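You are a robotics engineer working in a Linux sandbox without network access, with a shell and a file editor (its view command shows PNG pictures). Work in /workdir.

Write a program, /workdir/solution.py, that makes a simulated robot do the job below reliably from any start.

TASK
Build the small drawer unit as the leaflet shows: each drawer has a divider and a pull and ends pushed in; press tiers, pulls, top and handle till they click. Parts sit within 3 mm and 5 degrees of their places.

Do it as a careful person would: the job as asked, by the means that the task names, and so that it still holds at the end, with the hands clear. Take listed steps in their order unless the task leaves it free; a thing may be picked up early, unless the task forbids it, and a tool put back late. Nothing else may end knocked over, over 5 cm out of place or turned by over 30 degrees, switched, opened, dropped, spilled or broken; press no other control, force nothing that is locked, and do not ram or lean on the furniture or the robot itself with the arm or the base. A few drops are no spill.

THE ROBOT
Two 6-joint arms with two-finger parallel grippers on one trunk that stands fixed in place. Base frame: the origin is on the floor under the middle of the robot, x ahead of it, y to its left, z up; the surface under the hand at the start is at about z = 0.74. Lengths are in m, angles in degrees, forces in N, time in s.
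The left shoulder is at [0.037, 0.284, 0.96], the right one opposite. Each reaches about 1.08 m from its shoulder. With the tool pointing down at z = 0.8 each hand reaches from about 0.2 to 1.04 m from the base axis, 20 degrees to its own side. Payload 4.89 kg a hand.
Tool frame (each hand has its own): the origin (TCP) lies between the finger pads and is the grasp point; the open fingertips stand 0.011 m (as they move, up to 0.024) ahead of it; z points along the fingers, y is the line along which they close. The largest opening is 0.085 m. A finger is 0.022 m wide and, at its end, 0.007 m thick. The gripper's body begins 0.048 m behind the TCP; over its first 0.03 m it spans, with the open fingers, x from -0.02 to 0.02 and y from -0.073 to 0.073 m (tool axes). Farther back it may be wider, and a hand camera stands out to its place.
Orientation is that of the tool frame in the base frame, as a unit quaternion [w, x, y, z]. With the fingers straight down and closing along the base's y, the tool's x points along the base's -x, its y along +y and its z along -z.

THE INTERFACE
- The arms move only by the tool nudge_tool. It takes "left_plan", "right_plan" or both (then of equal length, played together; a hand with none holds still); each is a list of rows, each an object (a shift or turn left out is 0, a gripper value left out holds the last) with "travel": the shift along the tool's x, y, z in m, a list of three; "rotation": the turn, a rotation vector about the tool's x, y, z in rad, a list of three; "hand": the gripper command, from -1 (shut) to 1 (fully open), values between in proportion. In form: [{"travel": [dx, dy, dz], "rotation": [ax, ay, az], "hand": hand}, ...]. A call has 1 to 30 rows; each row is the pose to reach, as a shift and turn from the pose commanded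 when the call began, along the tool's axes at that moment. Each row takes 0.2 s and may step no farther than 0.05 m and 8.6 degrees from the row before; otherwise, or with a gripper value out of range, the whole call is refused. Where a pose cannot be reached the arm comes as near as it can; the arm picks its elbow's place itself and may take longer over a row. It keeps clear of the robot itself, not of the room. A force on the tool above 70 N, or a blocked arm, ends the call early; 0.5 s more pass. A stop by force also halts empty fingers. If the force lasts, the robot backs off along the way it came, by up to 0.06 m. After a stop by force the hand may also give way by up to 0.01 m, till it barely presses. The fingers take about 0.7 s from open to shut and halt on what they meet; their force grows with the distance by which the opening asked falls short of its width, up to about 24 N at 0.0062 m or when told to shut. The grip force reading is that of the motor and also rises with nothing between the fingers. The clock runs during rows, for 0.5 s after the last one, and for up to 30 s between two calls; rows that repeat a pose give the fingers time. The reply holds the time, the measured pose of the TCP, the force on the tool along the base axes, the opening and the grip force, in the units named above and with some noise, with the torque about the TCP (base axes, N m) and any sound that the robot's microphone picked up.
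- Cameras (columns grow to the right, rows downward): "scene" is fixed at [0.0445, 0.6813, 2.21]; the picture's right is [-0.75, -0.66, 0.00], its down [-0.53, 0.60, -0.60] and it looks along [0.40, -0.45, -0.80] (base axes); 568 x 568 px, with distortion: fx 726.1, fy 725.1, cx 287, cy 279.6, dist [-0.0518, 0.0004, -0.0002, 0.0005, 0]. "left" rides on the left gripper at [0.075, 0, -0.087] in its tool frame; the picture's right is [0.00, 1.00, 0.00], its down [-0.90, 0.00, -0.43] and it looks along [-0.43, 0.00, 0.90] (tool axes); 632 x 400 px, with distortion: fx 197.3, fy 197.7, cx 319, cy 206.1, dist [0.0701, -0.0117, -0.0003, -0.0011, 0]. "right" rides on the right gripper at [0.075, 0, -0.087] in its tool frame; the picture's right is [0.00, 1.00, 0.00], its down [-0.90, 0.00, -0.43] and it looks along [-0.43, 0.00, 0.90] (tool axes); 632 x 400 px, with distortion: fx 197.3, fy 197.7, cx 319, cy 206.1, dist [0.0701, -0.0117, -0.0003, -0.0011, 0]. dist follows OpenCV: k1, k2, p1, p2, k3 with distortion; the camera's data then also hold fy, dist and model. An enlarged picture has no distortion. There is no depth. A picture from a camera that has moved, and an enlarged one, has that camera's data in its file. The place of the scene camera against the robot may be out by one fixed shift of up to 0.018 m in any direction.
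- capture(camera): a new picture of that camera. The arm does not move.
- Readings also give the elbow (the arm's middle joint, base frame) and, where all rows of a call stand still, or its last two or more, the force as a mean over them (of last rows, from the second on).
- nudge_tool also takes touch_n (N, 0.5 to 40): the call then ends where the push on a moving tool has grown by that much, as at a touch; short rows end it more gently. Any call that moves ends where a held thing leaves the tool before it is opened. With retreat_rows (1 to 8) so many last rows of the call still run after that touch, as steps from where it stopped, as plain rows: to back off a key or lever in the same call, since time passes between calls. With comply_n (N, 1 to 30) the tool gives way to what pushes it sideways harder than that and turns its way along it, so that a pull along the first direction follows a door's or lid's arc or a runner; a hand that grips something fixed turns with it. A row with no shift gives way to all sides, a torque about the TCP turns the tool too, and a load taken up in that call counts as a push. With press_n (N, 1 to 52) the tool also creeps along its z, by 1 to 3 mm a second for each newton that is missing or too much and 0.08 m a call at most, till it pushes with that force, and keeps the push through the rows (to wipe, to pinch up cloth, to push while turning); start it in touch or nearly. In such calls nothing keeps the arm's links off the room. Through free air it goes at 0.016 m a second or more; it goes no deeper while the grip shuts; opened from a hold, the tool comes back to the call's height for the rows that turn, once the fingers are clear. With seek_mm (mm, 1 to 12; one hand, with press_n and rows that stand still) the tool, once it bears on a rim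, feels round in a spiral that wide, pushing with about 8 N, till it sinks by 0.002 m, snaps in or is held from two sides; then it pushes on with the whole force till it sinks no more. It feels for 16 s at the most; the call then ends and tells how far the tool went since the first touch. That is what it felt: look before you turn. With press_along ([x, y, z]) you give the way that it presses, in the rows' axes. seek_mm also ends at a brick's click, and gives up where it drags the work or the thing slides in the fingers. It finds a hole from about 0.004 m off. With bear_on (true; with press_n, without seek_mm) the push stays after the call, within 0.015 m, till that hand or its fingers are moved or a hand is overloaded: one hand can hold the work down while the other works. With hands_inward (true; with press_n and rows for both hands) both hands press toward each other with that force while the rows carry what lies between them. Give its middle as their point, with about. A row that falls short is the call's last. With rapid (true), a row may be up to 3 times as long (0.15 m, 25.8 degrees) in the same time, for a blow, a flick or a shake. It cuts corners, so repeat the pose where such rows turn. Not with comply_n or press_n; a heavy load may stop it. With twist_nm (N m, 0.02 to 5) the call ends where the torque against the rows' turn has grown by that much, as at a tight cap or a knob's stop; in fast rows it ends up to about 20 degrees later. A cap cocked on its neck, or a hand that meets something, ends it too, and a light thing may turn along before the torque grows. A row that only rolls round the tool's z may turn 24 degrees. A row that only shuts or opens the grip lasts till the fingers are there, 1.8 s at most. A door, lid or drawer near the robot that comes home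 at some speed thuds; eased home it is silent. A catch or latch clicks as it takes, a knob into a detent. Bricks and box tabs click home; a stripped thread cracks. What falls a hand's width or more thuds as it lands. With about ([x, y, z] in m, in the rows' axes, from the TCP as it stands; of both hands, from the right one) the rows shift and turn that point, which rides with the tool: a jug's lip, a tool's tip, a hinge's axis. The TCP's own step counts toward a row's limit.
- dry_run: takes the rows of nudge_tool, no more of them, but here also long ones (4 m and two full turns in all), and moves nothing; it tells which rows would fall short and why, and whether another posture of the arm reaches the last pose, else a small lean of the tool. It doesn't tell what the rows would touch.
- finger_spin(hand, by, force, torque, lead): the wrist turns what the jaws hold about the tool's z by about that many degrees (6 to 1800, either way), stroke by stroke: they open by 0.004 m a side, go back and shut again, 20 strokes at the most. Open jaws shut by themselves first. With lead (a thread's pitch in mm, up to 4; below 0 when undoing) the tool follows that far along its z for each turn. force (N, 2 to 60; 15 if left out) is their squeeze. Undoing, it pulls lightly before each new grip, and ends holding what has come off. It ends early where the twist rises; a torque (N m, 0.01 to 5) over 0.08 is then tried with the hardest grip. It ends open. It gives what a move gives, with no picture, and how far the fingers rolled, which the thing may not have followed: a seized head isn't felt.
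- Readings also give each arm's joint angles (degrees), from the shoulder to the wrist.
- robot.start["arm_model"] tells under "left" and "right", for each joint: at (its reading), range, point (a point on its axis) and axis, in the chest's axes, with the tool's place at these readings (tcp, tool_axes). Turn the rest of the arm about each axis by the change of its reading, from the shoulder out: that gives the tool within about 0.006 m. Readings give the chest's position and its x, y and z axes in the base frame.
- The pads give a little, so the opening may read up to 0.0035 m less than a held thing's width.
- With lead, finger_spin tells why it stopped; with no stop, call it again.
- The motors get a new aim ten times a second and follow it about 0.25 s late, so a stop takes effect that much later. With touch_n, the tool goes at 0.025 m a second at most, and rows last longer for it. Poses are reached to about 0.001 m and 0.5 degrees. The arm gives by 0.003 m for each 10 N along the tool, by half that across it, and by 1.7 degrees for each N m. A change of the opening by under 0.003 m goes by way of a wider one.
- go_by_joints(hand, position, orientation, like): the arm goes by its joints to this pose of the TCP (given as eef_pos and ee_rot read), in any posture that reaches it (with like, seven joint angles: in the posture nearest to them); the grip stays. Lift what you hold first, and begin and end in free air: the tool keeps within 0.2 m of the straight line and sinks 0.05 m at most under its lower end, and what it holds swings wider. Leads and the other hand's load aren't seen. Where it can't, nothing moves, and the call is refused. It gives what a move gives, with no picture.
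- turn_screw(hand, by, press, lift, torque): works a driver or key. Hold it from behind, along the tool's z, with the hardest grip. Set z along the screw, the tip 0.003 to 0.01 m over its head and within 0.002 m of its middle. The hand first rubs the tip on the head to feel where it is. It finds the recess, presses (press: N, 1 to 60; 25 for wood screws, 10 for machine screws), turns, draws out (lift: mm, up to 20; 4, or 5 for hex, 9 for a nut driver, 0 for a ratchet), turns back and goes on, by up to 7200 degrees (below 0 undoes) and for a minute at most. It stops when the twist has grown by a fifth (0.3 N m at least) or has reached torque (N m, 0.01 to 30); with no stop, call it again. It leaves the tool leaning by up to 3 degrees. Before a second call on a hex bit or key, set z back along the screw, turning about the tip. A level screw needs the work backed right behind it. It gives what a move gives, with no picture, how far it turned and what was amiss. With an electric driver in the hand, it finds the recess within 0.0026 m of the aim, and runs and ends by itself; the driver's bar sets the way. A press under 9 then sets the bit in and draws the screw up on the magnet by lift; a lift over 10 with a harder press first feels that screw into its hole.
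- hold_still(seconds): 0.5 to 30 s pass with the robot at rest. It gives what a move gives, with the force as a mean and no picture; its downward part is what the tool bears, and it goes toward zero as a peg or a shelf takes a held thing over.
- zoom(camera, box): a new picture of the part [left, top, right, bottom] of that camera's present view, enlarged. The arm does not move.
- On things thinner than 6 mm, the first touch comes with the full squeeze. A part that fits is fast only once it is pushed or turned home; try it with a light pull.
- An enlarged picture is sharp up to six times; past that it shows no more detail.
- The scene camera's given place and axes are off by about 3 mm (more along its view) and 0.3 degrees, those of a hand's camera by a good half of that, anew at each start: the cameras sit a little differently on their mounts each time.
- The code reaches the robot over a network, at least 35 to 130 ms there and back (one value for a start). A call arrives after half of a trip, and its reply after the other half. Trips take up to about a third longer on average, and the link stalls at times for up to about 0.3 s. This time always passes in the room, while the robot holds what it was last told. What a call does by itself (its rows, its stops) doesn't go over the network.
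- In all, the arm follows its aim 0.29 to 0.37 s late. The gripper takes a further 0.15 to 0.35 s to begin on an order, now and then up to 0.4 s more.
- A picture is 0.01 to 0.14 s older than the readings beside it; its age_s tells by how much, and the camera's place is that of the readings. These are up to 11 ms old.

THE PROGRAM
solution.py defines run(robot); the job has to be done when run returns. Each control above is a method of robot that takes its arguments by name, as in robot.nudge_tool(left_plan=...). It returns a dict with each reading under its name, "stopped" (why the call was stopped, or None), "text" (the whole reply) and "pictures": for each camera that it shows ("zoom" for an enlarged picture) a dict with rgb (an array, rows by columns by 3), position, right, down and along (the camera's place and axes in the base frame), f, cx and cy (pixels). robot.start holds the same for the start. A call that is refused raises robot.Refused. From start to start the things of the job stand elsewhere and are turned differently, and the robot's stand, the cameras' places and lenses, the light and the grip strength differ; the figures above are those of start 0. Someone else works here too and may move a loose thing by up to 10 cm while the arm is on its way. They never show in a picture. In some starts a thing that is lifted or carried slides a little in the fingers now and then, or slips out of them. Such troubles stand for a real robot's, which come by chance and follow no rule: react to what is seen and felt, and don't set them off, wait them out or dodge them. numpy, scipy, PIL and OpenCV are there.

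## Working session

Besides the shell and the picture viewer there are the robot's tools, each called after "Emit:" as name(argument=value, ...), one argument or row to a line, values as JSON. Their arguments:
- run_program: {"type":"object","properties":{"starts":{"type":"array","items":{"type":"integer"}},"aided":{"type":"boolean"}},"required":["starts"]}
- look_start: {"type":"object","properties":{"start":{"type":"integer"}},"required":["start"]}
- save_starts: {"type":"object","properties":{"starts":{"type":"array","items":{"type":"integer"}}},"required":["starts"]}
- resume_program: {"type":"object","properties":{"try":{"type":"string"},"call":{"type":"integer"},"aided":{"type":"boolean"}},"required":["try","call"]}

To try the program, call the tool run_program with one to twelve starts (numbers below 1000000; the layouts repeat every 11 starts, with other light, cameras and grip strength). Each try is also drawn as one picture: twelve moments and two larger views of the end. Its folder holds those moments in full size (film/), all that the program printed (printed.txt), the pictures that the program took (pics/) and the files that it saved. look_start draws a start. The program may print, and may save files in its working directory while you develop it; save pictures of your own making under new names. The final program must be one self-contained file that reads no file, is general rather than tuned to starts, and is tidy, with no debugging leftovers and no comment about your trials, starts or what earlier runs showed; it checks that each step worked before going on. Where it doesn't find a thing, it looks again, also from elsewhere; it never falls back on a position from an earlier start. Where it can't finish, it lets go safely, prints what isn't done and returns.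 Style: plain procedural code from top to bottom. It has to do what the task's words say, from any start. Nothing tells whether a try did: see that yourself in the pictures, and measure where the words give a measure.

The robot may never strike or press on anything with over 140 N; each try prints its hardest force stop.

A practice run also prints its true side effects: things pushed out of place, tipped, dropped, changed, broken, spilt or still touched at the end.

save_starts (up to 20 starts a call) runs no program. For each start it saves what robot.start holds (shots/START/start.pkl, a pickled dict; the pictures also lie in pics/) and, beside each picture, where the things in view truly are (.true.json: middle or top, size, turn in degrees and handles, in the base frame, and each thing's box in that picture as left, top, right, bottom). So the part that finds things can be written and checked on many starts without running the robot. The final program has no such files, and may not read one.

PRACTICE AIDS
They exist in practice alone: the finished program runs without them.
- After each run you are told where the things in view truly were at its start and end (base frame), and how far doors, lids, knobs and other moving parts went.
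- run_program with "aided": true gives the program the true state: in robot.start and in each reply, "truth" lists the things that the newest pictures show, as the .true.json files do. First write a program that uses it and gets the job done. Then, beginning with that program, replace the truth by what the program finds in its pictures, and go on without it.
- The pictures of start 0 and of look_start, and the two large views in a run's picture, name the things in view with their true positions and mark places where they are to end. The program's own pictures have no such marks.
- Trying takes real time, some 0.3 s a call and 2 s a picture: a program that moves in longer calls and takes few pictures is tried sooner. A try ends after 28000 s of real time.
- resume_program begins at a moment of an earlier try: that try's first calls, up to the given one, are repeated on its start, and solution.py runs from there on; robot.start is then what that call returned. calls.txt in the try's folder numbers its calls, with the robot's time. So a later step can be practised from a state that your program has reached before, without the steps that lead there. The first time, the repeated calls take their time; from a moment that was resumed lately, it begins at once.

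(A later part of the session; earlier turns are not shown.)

Emit:
run_program(
  starts=[2,3,4,5,9,10,13,14],
  aided=true,
)

```text
start 2: the program ran to its end; ended at 1727 s after 615 calls; force stops 0; side effects: none; picture: runs/028_start2/film.png
truly, at the start (base frame, m): grey tier middle [0.803, -0.103, 0.765], turned 172.0 degrees; frosted drawer middle [0.752, -0.294, 0.758], turned 40.0 degrees; drawer divider middle [0.868, 0.234, 0.761], turned -83.0 degrees; frosted drawer middle [0.752, -0.449, 0.758], turned -74.0 degrees; drawer divider middle [0.903, 0.238, 0.761], turned -83.0 degrees; frosted drawer middle [0.964, -0.106, 0.758], turned 113.0 degrees; drawer divider middle [0.938, 0.242, 0.761], turned -83.0 degrees; purple tier middle [0.748, 0.268, 0.765], turned -168.0 degrees; yellow tier middle [0.778, 0.096, 0.765], turned -86.0 degrees; top tray middle [0.989, 0.061, 0.748], turned -100.0 degrees; carry handle middle [0.974, 0.246, 0.767], turned -83.0 degrees; drawer pull middle [0.879, -0.226, 0.749], turned 53.0 degrees; drawer pull middle [0.96, -0.258, 0.749], turned 125.0 degrees; drawer pull middle [0.866, -0.311, 0.749], turned 149.0 degrees; boxwood sprig middle [0.717, 0.387, 0.771], turned -90.0 degrees; boxwood sprig middle [0.771, 0.387, 0.771], turned -90.0 degrees
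truly, at the end (base frame, m): grey tier middle [0.789, -0.008, 0.765], turned -96.0 degrees; frosted drawer middle [0.788, -0.007, 0.805], turned -96.0 degrees; drawer divider middle [0.8, -0.008, 0.805], turned -96.0 degrees; frosted drawer middle [0.788, -0.008, 0.761], turned -96.0 degrees; drawer divider middle [0.767, -0.006, 0.747], turned 43.0 degrees; frosted drawer middle [0.787, -0.008, 0.849], turned -96.0 degrees; drawer divider middle [0.8, -0.008, 0.849], turned -96.0 degrees; purple tier middle [0.789, -0.008, 0.809], turned -96.0 degrees; yellow tier middle [0.789, -0.008, 0.853], turned -96.0 degrees; top tray middle [0.789, -0.008, 0.881], turned -96.0 degrees; carry handle middle [0.789, -0.008, 0.897], turned -96.0 degrees; drawer pull middle [0.719, 0.0, 0.814], turned -96.0 degrees; drawer pull middle [0.718, -0.001, 0.859], turned -96.0 degrees; drawer pull middle [0.718, 0.0, 0.77], turned -96.0 degrees; boxwood sprig middle [0.717, 0.387, 0.771], turned -90.0 degrees; yellow grass sprig middle [0.717, 0.453, 0.771], turned -90.0 degrees
Trouble: the right hand was stopped on its way: the held thing left the tool
Trouble: the pull 3 is not seen after shifting it
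Trouble: the left hand was stopped on its way: the held thing left the tool
Trouble: the fingers did not close on the divider 2
Trouble: the fingers did not close on the divider 2
Trouble: the fingers did not close on the divider 2
Trouble: the right hand was stopped on its way: the held thing left the tool
Trouble: the fingers did not close on the drawer 2
Trouble: the left hand was stopped on its way: the held thing left the tool
Done.

start 3: the program ran to its end; ended at 970 s after 390 calls; force stops 0; side effects: none; picture: runs/028_start3/film.png
truly, at the start (base frame, m): grey tier middle [0.873, -0.08, 0.765], turned -99.0 degrees; frosted drawer middle [0.692, -0.124, 0.758], turned 155.0 degrees; drawer divider middle [0.822, 0.212, 0.761], turned -89.0 degrees; frosted drawer middle [0.879, -0.438, 0.758], turned 74.0 degrees; drawer divider middle [0.857, 0.212, 0.761], turned -89.0 degrees; frosted drawer middle [0.855, -0.294, 0.758], turned 87.0 degrees; drawer divider middle [0.892, 0.213, 0.761], turned -89.0 degrees; purple tier middle [0.71, 0.24, 0.765], turned 5.0 degrees; yellow tier middle [0.671, 0.056, 0.765], turned -15.0 degrees; top tray middle [0.852, 0.081, 0.748], turned 92.0 degrees; carry handle middle [0.929, 0.214, 0.767], turned -89.0 degrees; drawer pull middle [0.703, -0.417, 0.749], turned -56.0 degrees; drawer pull middle [0.726, -0.344, 0.749], turned -167.0 degrees; drawer pull middle [0.991, -0.318, 0.749], turned -114.0 degrees; yellow grass sprig middle [0.667, 0.453, 0.771], turned -90.0 degrees; thumb nut middle [0.667, 0.62, 0.75], turned 180.0 degrees
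truly, at the end (base frame, m): grey tier middle [0.706, 0.03, 0.765], turned -90.0 degrees; frosted drawer middle [0.705, 0.03, 0.761], turned -90.0 degrees; frosted drawer middle [0.705, 0.03, 0.849], turned -90.0 degrees; frosted drawer middle [0.704, 0.03, 0.805], turned -90.0 degrees; purple tier middle [0.706, 0.03, 0.809], turned -90.0 degrees; yellow tier middle [0.706, 0.03, 0.853], turned -90.0 degrees; top tray middle [0.706, 0.03, 0.881], turned 90.0 degrees; carry handle middle [0.706, 0.03, 0.897], turned -90.0 degrees; drawer pull middle [0.635, 0.03, 0.859], turned -90.0 degrees; drawer pull middle [0.635, 0.03, 0.77], turned -90.0 degrees; drawer pull middle [0.635, 0.031, 0.814], turned -91.0 degrees; boxwood sprig middle [0.667, 0.387, 0.771], turned -90.0 degrees; yellow grass sprig middle [0.667, 0.453, 0.771], turned -90.0 degrees; boxwood sprig middle [0.721, 0.387, 0.771], turned -90.0 degrees; purple flower sprig middle [0.721, 0.453, 0.771], turned -90.0 degrees; yellow grass sprig middle [0.775, 0.387, 0.771], turned -90.0 degrees
Trouble: the left hand was stopped on its way: the held thing left the tool
Trouble: the right hand was stopped on its way: the held thing left the tool
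Trouble: the left hand was stopped on its way: the held thing left the tool
Done.

start 4: the program ran to its end; ended at 1707 s after 658 calls; force stops 0; side effects: none; picture: runs/028_start4/film.png
truly, at the start (base frame, m): grey tier middle [0.915, -0.142, 0.765], turned -105.0 degrees; frosted drawer middle [0.705, -0.255, 0.758], turned -28.0 degrees; drawer divider middle [0.867, 0.235, 0.761], turned -105.0 degrees; frosted drawer middle [0.777, -0.422, 0.758], turned -6.0 degrees; drawer divider middle [0.901, 0.226, 0.761], turned -105.0 degrees; frosted drawer middle [0.916, -0.283, 0.758], turned -86.0 degrees; drawer divider middle [0.935, 0.217, 0.761], turned -105.0 degrees; purple tier middle [0.698, 0.131, 0.765], turned -22.0 degrees; yellow tier middle [0.692, -0.075, 0.765], turned 39.0 degrees; top tray middle [0.895, 0.028, 0.748], turned 173.0 degrees; carry handle middle [0.981, 0.221, 0.776], turned -136.0 degrees; drawer pull middle [1.066, -0.31, 0.749], turned -92.0 degrees; drawer pull middle [0.898, -0.396, 0.749], turned 56.0 degrees; drawer pull middle [0.664, -0.466, 0.749], turned -36.0 degrees; boxwood sprig middle [0.667, 0.387, 0.771], turned -90.0 degrees; boxwood sprig middle [0.721, 0.387, 0.771], turned -90.0 degrees
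truly, at the end (base frame, m): grey tier middle [0.747, -0.034, 0.765], turned -91.0 degrees; frosted drawer middle [0.745, -0.034, 0.805], turned -90.0 degrees; drawer divider middle [0.757, -0.034, 0.805], turned -90.0 degrees; frosted drawer middle [0.745, -0.034, 0.849], turned -91.0 degrees; drawer divider middle [0.757, -0.033, 0.761], turned -91.0 degrees; frosted drawer middle [0.745, -0.034, 0.761], turned -91.0 degrees; drawer divider middle [0.757, -0.035, 0.849], turned -91.0 degrees; purple tier middle [0.747, -0.034, 0.809], turned -91.0 degrees; yellow tier middle [0.747, -0.034, 0.853], turned -91.0 degrees; top tray middle [0.747, -0.034, 0.881], turned -91.0 degrees; carry handle middle [1.046, 0.185, 0.746], turned -104.0 degrees; drawer pull middle [0.675, -0.033, 0.814], turned -90.0 degrees; drawer pull middle [0.675, -0.033, 0.859], turned -91.0 degrees; drawer pull middle [0.675, -0.033, 0.77], turned -90.0 degrees; boxwood sprig middle [0.667, 0.387, 0.771], turned -90.0 degrees; yellow grass sprig middle [0.667, 0.453, 0.771], turned -90.0 degrees
Trouble: the left hand was stopped on its way: the held thing left the tool
Trouble: the yellow tier is not where it was
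Trouble: the drawer 1 does not sit right
Trouble: the right hand was stopped on its way: the held thing left the tool
Trouble: the right hand was stopped on its way: the held thing left the tool
Trouble: the right hand was stopped on its way: the held thing left the tool
Trouble: the fingers met something on their way to the pull 3
Trouble: the left hand was stopped on its way: the held thing left the tool
Trouble: the left hand was stopped on its way: the held thing left the tool
Trouble: the fingers don't get at the handle
Trouble: the fingers don't get at the handle
Trouble: the fingers don't get at the handle
Trouble: the fingers don't get at the handle
Trouble: the fingers don't get at the handle
Trouble: the fingers don't get at the handle
Not done: handle, pushing the drawers in

start 5: the program ran to its end; ended at 1106 s after 445 calls; force stops 0; side effects: none; picture: runs/028_start5/film.png
truly, at the start (base frame, m): grey tier middle [0.701, -0.099, 0.765], turned -75.0 degrees; frosted drawer middle [0.689, -0.264, 0.758], turned -91.0 degrees; drawer divider middle [0.84, 0.255, 0.761], turned -109.0 degrees; frosted drawer middle [0.73, -0.409, 0.758], turned -93.0 degrees; drawer divider middle [0.874, 0.244, 0.761], turned -109.0 degrees; frosted drawer middle [0.922, -0.136, 0.758], turned -104.0 degrees; drawer divider middle [0.907, 0.232, 0.761], turned -109.0 degrees; purple tier middle [0.702, 0.262, 0.765], turned 124.0 degrees; yellow tier middle [0.711, 0.077, 0.765], turned -88.0 degrees; top tray middle [0.917, 0.053, 0.748], turned 27.0 degrees; carry handle middle [0.942, 0.22, 0.767], turned -109.0 degrees; drawer pull middle [0.857, -0.347, 0.749], turned -113.0 degrees; drawer pull middle [0.986, -0.263, 0.749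], turned 68.0 degrees; drawer pull middle [0.897, -0.282, 0.749], turned -148.0 degrees; boxwood sprig middle [0.667, 0.387, 0.771], turned -90.0 degrees; boxwood sprig middle [0.721, 0.387, 0.771], turned -90.0 degrees
truly, at the end (base frame, m): grey tier middle [0.753, -0.063, 0.765], turned -91.0 degrees; frosted drawer middle [0.751, -0.063, 0.761], turned -91.0 degrees; drawer divider middle [0.764, -0.063, 0.805], turned -91.0 degrees; frosted drawer middle [0.752, -0.063, 0.805], turned -91.0 degrees; drawer divider middle [0.763, -0.063, 0.849], turned 89.0 degrees; frosted drawer middle [0.751, -0.063, 0.849], turned -91.0 degrees; drawer divider middle [0.763, -0.063, 0.761], turned -91.0 degrees; purple tier middle [0.753, -0.063, 0.809], turned -91.0 degrees; yellow tier middle [0.753, -0.063, 0.853], turned -91.0 degrees; top tray middle [0.753, -0.063, 0.881], turned 89.0 degrees; carry handle middle [0.753, -0.063, 0.897], turned -91.0 degrees; drawer pull middle [0.681, -0.062, 0.77], turned -91.0 degrees; drawer pull middle [0.681, -0.062, 0.859], turned -91.0 degrees; drawer pull middle [0.682, -0.061, 0.814], turned -91.0 degrees; boxwood sprig middle [0.667, 0.387, 0.771], turned -90.0 degrees; yellow grass sprig middle [0.667, 0.453, 0.771], turned -90.0 degrees
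Trouble: the grey tier is not where it was
Trouble: the right hand was stopped on its way: the held thing left the tool
Trouble: the left hand was stopped on its way: the held thing left the tool
Trouble: the left hand was stopped on its way: the held thing left the tool
Done.

start 9: the program ran to its end; ended at 1433 s after 557 calls; force stops 0; side effects: none; picture: runs/028_start9/film.png
truly, at the start (base frame, m): grey tier middle [0.873, -0.124, 0.765], turned -85.0 degrees; frosted drawer middle [0.668, -0.256, 0.758], turned 174.0 degrees; drawer divider middle [0.81, 0.227, 0.761], turned -79.0 degrees; frosted drawer middle [0.775, -0.413, 0.758], turned -114.0 degrees; drawer divider middle [0.844, 0.233, 0.761], turned -79.0 degrees; frosted drawer middle [0.947, -0.266, 0.758], turned -93.0 degrees; drawer divider middle [0.879, 0.24, 0.761], turned -79.0 degrees; purple tier middle [0.678, 0.179, 0.765], turned 26.0 degrees; yellow tier middle [0.688, -0.097, 0.765], turned 4.0 degrees; top tray middle [0.867, 0.05, 0.748], turned -151.0 degrees; carry handle middle [0.924, 0.238, 0.776], turned -100.0 degrees; drawer pull middle [1.123, -0.372, 0.749], turned 34.0 degrees; drawer pull middle [0.972, -0.399, 0.749], turned 47.0 degrees; drawer pull middle [0.844, -0.3, 0.749], turned -72.0 degrees; boxwood sprig middle [0.667, 0.387, 0.771], turned -90.0 degrees
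truly, at the end (base frame, m): grey tier middle [0.737, -0.04, 0.765], turned -90.0 degrees; frosted drawer middle [0.736, -0.04, 0.849], turned -90.0 degrees; drawer divider middle [0.748, -0.04, 0.805], turned -90.0 degrees; frosted drawer middle [0.736, -0.04, 0.805], turned -90.0 degrees; drawer divider middle [0.748, -0.04, 0.849], turned -90.0 degrees; frosted drawer middle [0.736, -0.04, 0.761], turned -90.0 degrees; drawer divider middle [0.748, -0.039, 0.761], turned 90.0 degrees; purple tier middle [0.737, -0.04, 0.809], turned -90.0 degrees; yellow tier middle [0.737, -0.04, 0.853], turned -90.0 degrees; top tray middle [0.737, -0.04, 0.881], turned -90.0 degrees; carry handle middle [0.737, -0.04, 0.897], turned -90.0 degrees; drawer pull middle [0.666, -0.04, 0.859], turned -91.0 degrees; drawer pull middle [0.666, -0.04, 0.814], turned -90.0 degrees; drawer pull middle [0.666, -0.04, 0.77], turned -90.0 degrees; boxwood sprig middle [0.667, 0.387, 0.771], turned -90.0 degrees; yellow grass sprig middle [0.667, 0.453, 0.771], turned -90.0 degrees
Trouble: the right hand was stopped on its way: stopped in row 1 (right hand): the held thing left 
Trouble: the left hand was stopped on its way: the held thing left the tool
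Trouble: the right hand was stopped on its way: the held thing left the tool
Trouble: the right hand was stopped on its way: the held thing left the tool
Trouble: the left hand was stopped on its way: the held thing left the tool
Trouble: the left hand was stopped on its way: stopped in row 14 (left hand): the held thing left t
Trouble: the left hand was stopped on its way: the held thing left the tool
Done.

start 10: the program ran to its end; ended at 2091 s after 780 calls; force stops 0; side effects: none; picture: runs/028_start10/film.png
truly, at the start (base frame, m): grey tier middle [0.866, -0.099, 0.765], turned -98.0 degrees; frosted drawer middle [0.69, -0.252, 0.758], turned -84.0 degrees; drawer divider middle [0.83, 0.212, 0.761], turned -95.0 degrees; frosted drawer middle [0.745, -0.392, 0.758], turned -168.0 degrees; drawer divider middle [0.865, 0.209, 0.761], turned -95.0 degrees; frosted drawer middle [0.903, -0.292, 0.758], turned 147.0 degrees; drawer divider middle [0.9, 0.206, 0.761], turned -95.0 degrees; purple tier middle [0.7, 0.127, 0.765], turned 111.0 degrees; yellow tier middle [0.69, -0.045, 0.765], turned 83.0 degrees; top tray middle [0.873, 0.062, 0.748], turned -95.0 degrees; carry handle middle [0.937, 0.203, 0.767], turned -95.0 degrees; drawer pull middle [0.693, -0.16, 0.749], turned 168.0 degrees; drawer pull middle [0.93, -0.434, 0.749], turned 172.0 degrees; drawer pull middle [1.024, -0.472, 0.749], turned -156.0 degrees; yellow grass sprig middle [0.667, 0.453, 0.771], turned -90.0 degrees; thumb nut middle [0.667, 0.62, 0.75], turned 180.0 degrees
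truly, at the end (base frame, m): grey tier middle [0.739, -0.041, 0.765], turned -89.0 degrees; frosted drawer middle [0.738, -0.042, 0.761], turned -89.0 degrees; frosted drawer middle [0.738, -0.041, 0.805], turned -89.0 degrees; frosted drawer middle [0.738, -0.041, 0.849], turned -90.0 degrees; purple tier middle [0.739, -0.041, 0.809], turned -89.0 degrees; yellow tier middle [0.739, -0.041, 0.853], turned -89.0 degrees; top tray middle [0.739, -0.041, 0.88], turned -89.0 degrees; carry handle middle [0.739, -0.041, 0.897], turned -89.0 degrees; drawer pull middle [0.668, -0.041, 0.858], turned -89.0 degrees; drawer pull middle [0.668, -0.042, 0.77], turned -89.0 degrees; drawer pull middle [0.668, -0.041, 0.814], turned -89.0 degrees; boxwood sprig middle [0.667, 0.387, 0.771], turned -90.0 degrees; yellow grass sprig middle [0.667, 0.453, 0.771], turned -90.0 degrees; boxwood sprig middle [0.721, 0.387, 0.771], turned -90.0 degrees; purple flower sprig middle [0.721, 0.453, 0.771], turned -90.0 degrees; yellow grass sprig middle [0.775, 0.387, 0.771], turned -90.0 degrees
Trouble: the right hand was stopped on its way: the held thing left the tool
Trouble: the left hand was stopped on its way: the held thing left the tool
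Trouble: the right hand was stopped on its way: the held thing left the tool
Trouble: the right hand was stopped on its way: stopped in row 7 (right hand): the held thing left 
Trouble: the divider 2 could not be lifted
Trouble: the left hand was stopped on its way: the held thing left the tool
Trouble: the left hand was stopped on its way: the held thing left the tool
Trouble: the right hand was stopped on its way: the held thing left the tool
Trouble: the right hand was stopped on its way: the held thing left the tool
Trouble: the left hand was stopped on its way: the held thing left the tool
Trouble: the handle has been moved
Trouble: the fingers did not close on the handle
Trouble: the fingers met something on their way to the handle
Done.

start 13: the program ran to its end; ended at 1577 s after 605 calls; force stops 0; side effects: none; picture: runs/028_start13/film.png
truly, at the start (base frame, m): grey tier middle [0.803, -0.103, 0.765], turned 172.0 degrees; frosted drawer middle [0.752, -0.294, 0.758], turned 40.0 degrees; drawer divider middle [0.868, 0.234, 0.761], turned -83.0 degrees; frosted drawer middle [0.752, -0.449, 0.758], turned -74.0 degrees; drawer divider middle [0.903, 0.238, 0.761], turned -83.0 degrees; frosted drawer middle [0.964, -0.106, 0.758], turned 113.0 degrees; drawer divider middle [0.938, 0.242, 0.761], turned -83.0 degrees; purple tier middle [0.748, 0.268, 0.765], turned -168.0 degrees; yellow tier middle [0.778, 0.096, 0.765], turned -86.0 degrees; top tray middle [0.989, 0.061, 0.748], turned -100.0 degrees; carry handle middle [0.974, 0.246, 0.767], turned -83.0 degrees; drawer pull middle [0.879, -0.226, 0.749], turned 53.0 degrees; drawer pull middle [0.96, -0.258, 0.749], turned 125.0 degrees; drawer pull middle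 [0.866, -0.311, 0.749], turned 149.0 degrees; boxwood sprig middle [0.717, 0.387, 0.771], turned -90.0 degrees; boxwood sprig middle [0.771, 0.387, 0.771], turned -90.0 degrees
truly, at the end (base frame, m): grey tier middle [0.801, -0.046, 0.765], turned -93.0 degrees; frosted drawer middle [0.799, -0.046, 0.805], turned -93.0 degrees; drawer divider middle [0.811, -0.045, 0.761], turned -93.0 degrees; frosted drawer middle [0.799, -0.045, 0.761], turned -93.0 degrees; drawer divider middle [0.811, -0.047, 0.805], turned -93.0 degrees; frosted drawer middle [0.799, -0.045, 0.849], turned -93.0 degrees; drawer divider middle [0.811, -0.045, 0.849], turned -93.0 degrees; purple tier middle [0.801, -0.046, 0.809], turned -93.0 degrees; yellow tier middle [0.801, -0.046, 0.853], turned -93.0 degrees; top tray middle [0.801, -0.046, 0.881], turned -93.0 degrees; carry handle middle [0.801, -0.046, 0.897], turned -93.0 degrees; drawer pull middle [0.73, -0.043, 0.814], turned -93.0 degrees; drawer pull middle [0.729, -0.042, 0.859], turned -93.0 degrees; drawer pull middle [0.729, -0.042, 0.77], turned -93.0 degrees; boxwood sprig middle [0.717, 0.387, 0.771], turned -90.0 degrees; yellow grass sprig middle [0.717, 0.453, 0.771], turned -90.0 degrees
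Trouble: the right hand was stopped on its way: the held thing left the tool
Trouble: the left hand was stopped on its way: the held thing left the tool
Trouble: the left hand was stopped on its way: the held thing left the tool
Trouble: the left hand was stopped on its way: stopped in row 5 (left hand): the held thing left th
Trouble: the left hand was stopped on its way: the held thing left the tool
Trouble: the right hand was stopped on its way: the held thing left the tool
Trouble: the left hand was stopped on its way: the held thing left the tool
Trouble: the left hand was stopped on its way: the held thing left the tool
Trouble: the left hand was stopped on its way: the held thing left the tool
Done.

start 14: the program ran to its end; ended at 1732 s after 630 calls; force stops 0; side effects: none; picture: runs/028_start14/film.png
truly, at the start (base frame, m): grey tier middle [0.873, -0.079, 0.765], turned -99.0 degrees; frosted drawer middle [0.692, -0.123, 0.758], turned 155.0 degrees; drawer divider middle [0.822, 0.212, 0.761], turned -89.0 degrees; frosted drawer middle [0.879, -0.437, 0.758], turned 74.0 degrees; drawer divider middle [0.857, 0.213, 0.761], turned -89.0 degrees; frosted drawer middle [0.855, -0.293, 0.758], turned 87.0 degrees; drawer divider middle [0.892, 0.213, 0.761], turned -89.0 degrees; purple tier middle [0.71, 0.241, 0.765], turned 5.0 degrees; yellow tier middle [0.671, 0.056, 0.765], turned -15.0 degrees; top tray middle [0.852, 0.082, 0.748], turned 92.0 degrees; carry handle middle [0.929, 0.214, 0.767], turned -89.0 degrees; drawer pull middle [0.703, -0.417, 0.749], turned -56.0 degrees; drawer pull middle [0.726, -0.344, 0.749], turned -167.0 degrees; drawer pull middle [0.991, -0.318, 0.749], turned -114.0 degrees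; boxwood sprig middle [0.667, 0.387, 0.771], turned -90.0 degrees; boxwood sprig middle [0.721, 0.387, 0.771], turned -90.0 degrees
truly, at the end (base frame, m): grey tier middle [0.699, 0.045, 0.765], turned -92.0 degrees; frosted drawer middle [0.697, 0.046, 0.761], turned -92.0 degrees; drawer divider middle [0.7, 0.044, 0.792], turned -92.0 degrees; frosted drawer middle [0.697, 0.045, 0.849], turned -92.0 degrees; drawer divider middle [0.709, 0.045, 0.849], turned -92.0 degrees; frosted drawer middle [0.668, 0.045, 0.805], turned -92.0 degrees; drawer divider middle [0.709, 0.046, 0.761], turned -92.0 degrees; purple tier middle [0.699, 0.045, 0.809], turned -92.0 degrees; yellow tier middle [0.699, 0.045, 0.853], turned -92.0 degrees; top tray middle [0.699, 0.045, 0.881], turned 88.0 degrees; carry handle middle [0.699, 0.045, 0.897], turned -92.0 degrees; drawer pull middle [0.599, 0.047, 0.814], turned -92.0 degrees; drawer pull middle [0.627, 0.048, 0.77], turned -92.0 degrees; drawer pull middle [0.628, 0.047, 0.859], turned -92.0 degrees; boxwood sprig middle [0.667, 0.387, 0.771], turned -90.0 degrees; yellow grass sprig middle [0.667, 0.453, 0.771], turned -90.0 degrees
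Trouble: the right hand was stopped on its way: the held thing left the tool
Trouble: the left hand was stopped on its way: the held thing left the tool
Trouble: the divider 1 has been moved
Trouble: the left hand was stopped on its way: the held thing left the tool
Trouble: the left hand was stopped on its way: the held thing left the tool
Trouble: the drawer 2 is not seen in the unit
Trouble: the drawer 2 is not seen in the unit
Trouble: the drawer 2 is not seen in the unit
Trouble: the drawer 2 is not seen in the unit
Trouble: the drawer 1 is not seen in the unit
Trouble: the drawer 2 is not seen in the unit
Not done: pushing the drawers in
```

```bash
cd /workdir; python tmp/sum.py 028 > tmp/s.txt 2>&1; awk '/028_start14/,/028_start3/' tmp/s.txt | cut -c1-260; awk '/028_start4/,/028_start5/' tmp/s.txt | cut -c1-260
```

```text
## 028_start14 == end real 3367
@0 take_stock None n0   lost[]
@21 grey tier [yellow tier l t15 w3] n1 e0.81 c0.95  down[1020, 330]
@33 grey tier [grey tier r t0 w3] n1 e0.67 c0.86  down[700, 30]
@45 drawer [drawer 1 r t0 w2.4] n0 e0.79 c1.00  !DROP drawer 1 7 !Trouble: the right hand was stopped on its way: the held thing left the tool
@53 take_stock None n0 e0.67 c0.97  lost['drawer 1']
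@76 drawer [drawer 1 r t19 w2.4] n2 e0.53 c0.58  ok
@109 divider [divider 3 l t0 w2.9] n1 e0.64 c0.71  off[0.1, 0.7, 0.1, 1.5, 0.02, -0.05]
@141 drawer [drawer 2 r t0 w2.4] n2 e0.55 c0.55  ok
@160 pull [pull 1 r t0 w24] n1 e0.52 c0.54  snap off[0.2, -0.1, 1.2, -0.59, -0.65, -0.38]
@175 divider [divider 1 l t0 w2.9] n0 e0.90 c0.87  !DROP divider 1 5 !Trouble: the left hand was stopped on its way: the held thing left the tool
@184 take_stock None n0 e0.73 c0.90  lost['divider 1']
@207 divider n1 e0.77 c0.84 
@220 divider n1 e0.71 c0.87 
@234 divider n1 e0.72 c0.88 
@248 divider n1 e0.77 c0.99 
@261 divider n1 e0.76 c0.59 
@274 divider n1 e0.66 c0.95 
@287 divider [divider 1 l t1 w30] n0 e0.16 c0.07  !Trouble: the divider 1 has been moved
@289 take_stock None n0   lost[] !SKIP ('divider', 'drawer 2') ['divider 1']
@333 drawer [drawer 3 r t0 w2.4] n2 e0.56 c0.64  ok
@352 pull [pull 2 r t25 w24] n1 e0.49 c0.74  snap ok
@367 divider [divider 2 l t0 w2.9] n0 e0.88 c0.87  !DROP divider 2 0 !Trouble: the left hand was stopped on its way: the held thing left the tool
@376 take_stock None n0 e0.76 c0.84  lost['divider 2']
@400 divider [divider 2 l t1 w30] n1 e0.79 c0.86 
@418 divider n1 e0.61 c0.60  off[0.2, 1.4, 0.4, 2.43, 0.11, 0.09]
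@447 handle [handle l t5 w71.4] n0 e0.71 c0.88  !DROP handle 6 thud !Trouble: the left hand was stopped on its way: the held thing left the tool
@456 take_stock None n0 e0.64 c0.87  lost['handle']
@479 handle n0 e0.64 c0.90 
@494 handle [handle l t1 w71.4] n0 e0.56 c0.82  SLID[-1.0, -0.2, 1.5, -0.42, 3.78, -0.46]
@510 handle n1 e0.14 c0.51  snap ok !Trouble: the drawer 2 is not seen in the unit
@528 take_stock None n0 e0.07 c0.52  lost[] !Trouble: the drawer 2 is not seen in the unit
@548 take_stock None n0 e0.16 c0.50  lost[] !Trouble: the drawer 2 is not seen in the unit
@568 take_stock None n0 e0.16 c0.50  lost[] !Trouble: the drawer 2 is not seen in the unit
@588 take_stock None n0 e0.28 c0.73  lost[] !Trouble: the drawer 1 is not seen in the unit
@608 take_stock None n0 e0.15 c0.49  lost[] !Trouble: the drawer 2 is not seen in the unit !Not done: pushing the drawers in
## 028_start2 == end real 3012
@0 take_stock None n0   lost[]
@21 grey tier [grey tier r t0 w3] n1 e0.71 c0.73  down[790, -40]
@33 drawer [drawer 3 r t0 w2.4] n2 e0.57 c0.65  ok
@51 pull [pull 3 r t0 w24] n0 e0.67 c0.94  !DROP pull 3 16 !Trouble: the right hand was stopped on its way: the held thing left the tool
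@59 take_stock None n0 e0.73 c0.66  lost['pull 3']
@82 pull n1 e0.59 c0.53  !Trouble: the pull 3 is not seen after shifting it
@97 take_stock None n0 e0.71 c0.84  lost['pull 3']
@119 pull n0 e0.65 c0.67 
@135 pull n0 e0.65 c0.70 
@150 pull n0 e0.65 c0.68 
@165 pull [pull 3 r t15 w24] n0 e0.70 c0.51 
@180 pull n1 e0.71 c0.86  down[720, -165]
@203 divider [divider 2 l t0 w2.9] n0 e0.88 c0.89  !DROP divider 2 7 !Trouble: the left hand was stopped on its way: the held thing left the tool
@212 take_stock None n0 e0.77 c0.77  lost['divider 2']
@235 divider [divider 2 r t2 w30] n1 e0.69 c0.46  !Trouble: the fingers did not close on the divider 2
@241 take_stock None n0   lost[]
@256 divider [divider 2 r t2 w30] n1 e0.71 c0.84  !Trouble: the fingers did not close on the divider 2
@263 take_stock None n0   lost[]
@278 divider [divider 2 l t2 w30] n1 e0.54 c0.73  !Trouble: the fingers did not close on the divider 2
@284 take_stock None n0   lost[] !SKIP ('divider', 'drawer 3') ['divider 2']
@299 purple tier [purple tier l t0 w3] n1 e0.41 c0.61  snap ok
@314 drawer [drawer 1 r t0 w2.4] n2 e0.56 c0.61  ok
@332 pull [pull 1 r t0 w24] n0 e0.67 c0.89  !DROP pull 1 0 !Trouble: the right hand was stopped on its way: the held thing left the tool
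@340 take_stock None n0 e0.69 c0.90  lost['pull 1']
@363 pull [pull 1 r t31 w31.8] n1 e0.61 c0.87  down[870, -225] SLID[-0.5, 0.2, 1.4, -0.07, 1.72, -0.22]
@392 divider [divider 1 l t0 w2.9] n1 e0.66 c0.65  off[0.4, 0.7, 0.3, 1.36, 0.22, -0.14]
@424 drawer [drawer 2 r t20 w2.4] n0 e0.69 c0.97  down[855, -180] !Trouble: the fingers did not close on the drawer 2
@430 take_stock None n0   lost[]
@445 drawer [drawer 2 r t10 w2.4] n1 e0.69 c0.97  down[855, -180]
@457 drawer [drawer 2 r t0 w2.4] n2 e0.59 c0.74  ok
@476 pull [pull 2 r t15 w24] n1 e0.51 c0.75  SLID[-0.9, 0.1, 0.1, 0.21, 1.56, 0.06] snap ok
@491 divider [divider 3 l t0 w2.9] n0 e0.90 c0.90  !DROP divider 3 3 thud !Trouble: the left hand was stopped on its way: the held thing left the tool
@500 take_stock None n0 e0.77 c0.78  lost['divider 3']
@524 divider [divider 3 l t0 w30] n1 e0.74 c0.61 
@540 divider n1 e0.59 c0.83  off[0.6, -0.9, 0.4, -1.53, -0.07, -0.02]
@551 top tray [top tray l t20 w3] n1 e0.73 c0.68  off[0.2, 0.3, 1.5, 0.0, 0.06, -0.02] PRESS snap ok
@576 handle [handle l t15 w71.4] n1 e0.32 c0.60  snap ok out[1.0, 0.7, 13.9]
@576 push_in ('drawer 1', [-0.0, -2.0, 3.0, 0.0, 0.0, - n0  
@576 push_in ('drawer 3', [0.0, -14.9, 3.0, 0.0, 0.0, - n0 e0.20 c0.33  out[0.7, 1.2, 1.1] !Done.
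## 028_start3 == end real 1923
## 028_start4 == end real 3097
@0 take_stock None n0   lost[]
@21 grey tier [yellow tier l t0 w3] n0 e0.81 c0.96  down[720, 285] !DROP yellow tier 6 !Trouble: the left hand was stopped on its way: the held thing left the tool
@29 take_stock None n0 e0.69 c0.88  lost['yellow tier']
@52 grey tier [yellow tier l t0 w3] n0 e0.13 c0.59  down[705, 285] !Trouble: the yellow tier is not where it was
@54 take_stock None n0 e0.71 c0.94  lost['yellow tier']
@77 grey tier [yellow tier l t0 w3] n1 e0.77 c0.83  down[705, 285]
@89 grey tier [grey tier r t0 w3] n1 e0.73 c0.85  down[740, -30]
@101 drawer [drawer 1 r t0 w2.4] n2 e0.31 c0.66  off[-0.3, -14.3, 0.1, -0.12, 0.18, -0.07] !Trouble: the drawer 1 does not sit right
@119 take_stock None n0   lost[]
@133 drawer [drawer 1 r t0 w2.4] n2 e0.52 c0.66  ok
@150 pull [pull 1 r t0 w24] n0 e0.68 c0.94  !DROP pull 1 10 !Trouble: the right hand was stopped on its way: the held thing left the tool
@158 take_stock None n0 e0.70 c0.93  lost['pull 1']
@181 pull [pull 1 r t0 w24] n1 e0.65 c0.66  snap off[0.5, 0.1, 1.2, -0.23, -0.0, 0.2]
@228 drawer [drawer 3 r t0 w2.4] n0 e0.82 c0.99  !DROP drawer 3 0 !Trouble: the right hand was stopped on its way: the held thing left the tool
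@237 take_stock None n0 e0.74 c0.96  lost['drawer 3']
@261 drawer [drawer 3 r t0 w2.4] n2 e0.55 c0.58  ok
@279 pull [pull 3 r t30 w13.3] n0 e0.69 c0.96  !DROP pull 3 1 thud !Trouble: the right hand was stopped on its way: the held thing left the tool
@287 take_stock None n0 e0.67 c0.94  lost['pull 3']
@310 pull [pull 3 r t36 w31.8] n0 e0.66 c0.94  down[885, -315] !Trouble: the fingers met something on their way to the pull 3
@313 take_stock None n0   lost[]
@328 pull [pull 3 r t46 w13.5] n1 e0.60 c0.85  down[885, -315]
@340 pull [pull 3 r t0 w24] n3 e0.56 c0.71  snap off[0.1, 0.0, 1.2, -0.94, -0.07, 0.08]
@367 divider [divider 1 l t0 w2.9] n1 e0.66 c0.71  off[0.4, 1.0, 0.4, 1.91, -0.08, 0.01]
@383 yellow tier [yellow tier l t0 w3] n1 e0.65 c0.46  ok PRESS snap ok
@406 drawer [drawer 2 r t0 w2.4] n2 e0.64 c0.62  ok
@424 pull [pull 2 r t0 w24] n2 e0.56 c0.71  snap pop off[0.2, 0.4, 0.9, 2.36, -0.68, 0.04] PRESS snap off[0.3, -0.3, 1.2, -0.88, -0.64, 0.2]
@448 divider [divider 3 l t5 w2.9] n0 e0.84 c0.81  !DROP divider 3 0 !Trouble: the left hand was stopped on its way: the held thing left the tool
@457 take_stock None n0 e0.81 c0.77  lost['divider 3']
@480 divider [divider 3 l t0 w30] n1 e0.67 c0.90 
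@497 divider n1 e0.60 c0.75  off[0.3, -0.5, 0.3, -1.72, 0.16, -0.04]
@508 top tray [top tray l t5 w3] n0 e0.83 c0.91  !DROP top tray 0 !Trouble: the left hand was stopped on its way: the held thing left the tool
@517 take_stock None n0 e0.68 c0.85  lost['top tray', 'handle']
@561 top tray [top tray l t5 w3] n1 e0.74 c0.63  off[0.4, -0.4, 1.8, 0.22, -0.16, 0.13] PRESS snap ok
@586 handle n0   !Trouble: the fingers don't get at the handle
@586 take_stock None n0   lost[]
@600 handle n0   !Trouble: the fingers don't get at the handle
@600 take_stock None n0   lost[]
@614 handle n0   !Trouble: the fingers don't get at the handle
@614 take_stock None n0   lost[]
@628 handle n0   !Trouble: the fingers don't get at the handle
@628 take_stock None n0   lost[]
@642 handle n0   !Trouble: the fingers don't get at the handle
@642 take_stock None n0   lost[]
@656 handle n0   !Trouble: the fingers don't get at the handle !Not done: handle, pushing the drawers in
## 028_start5 == end real 2141
```

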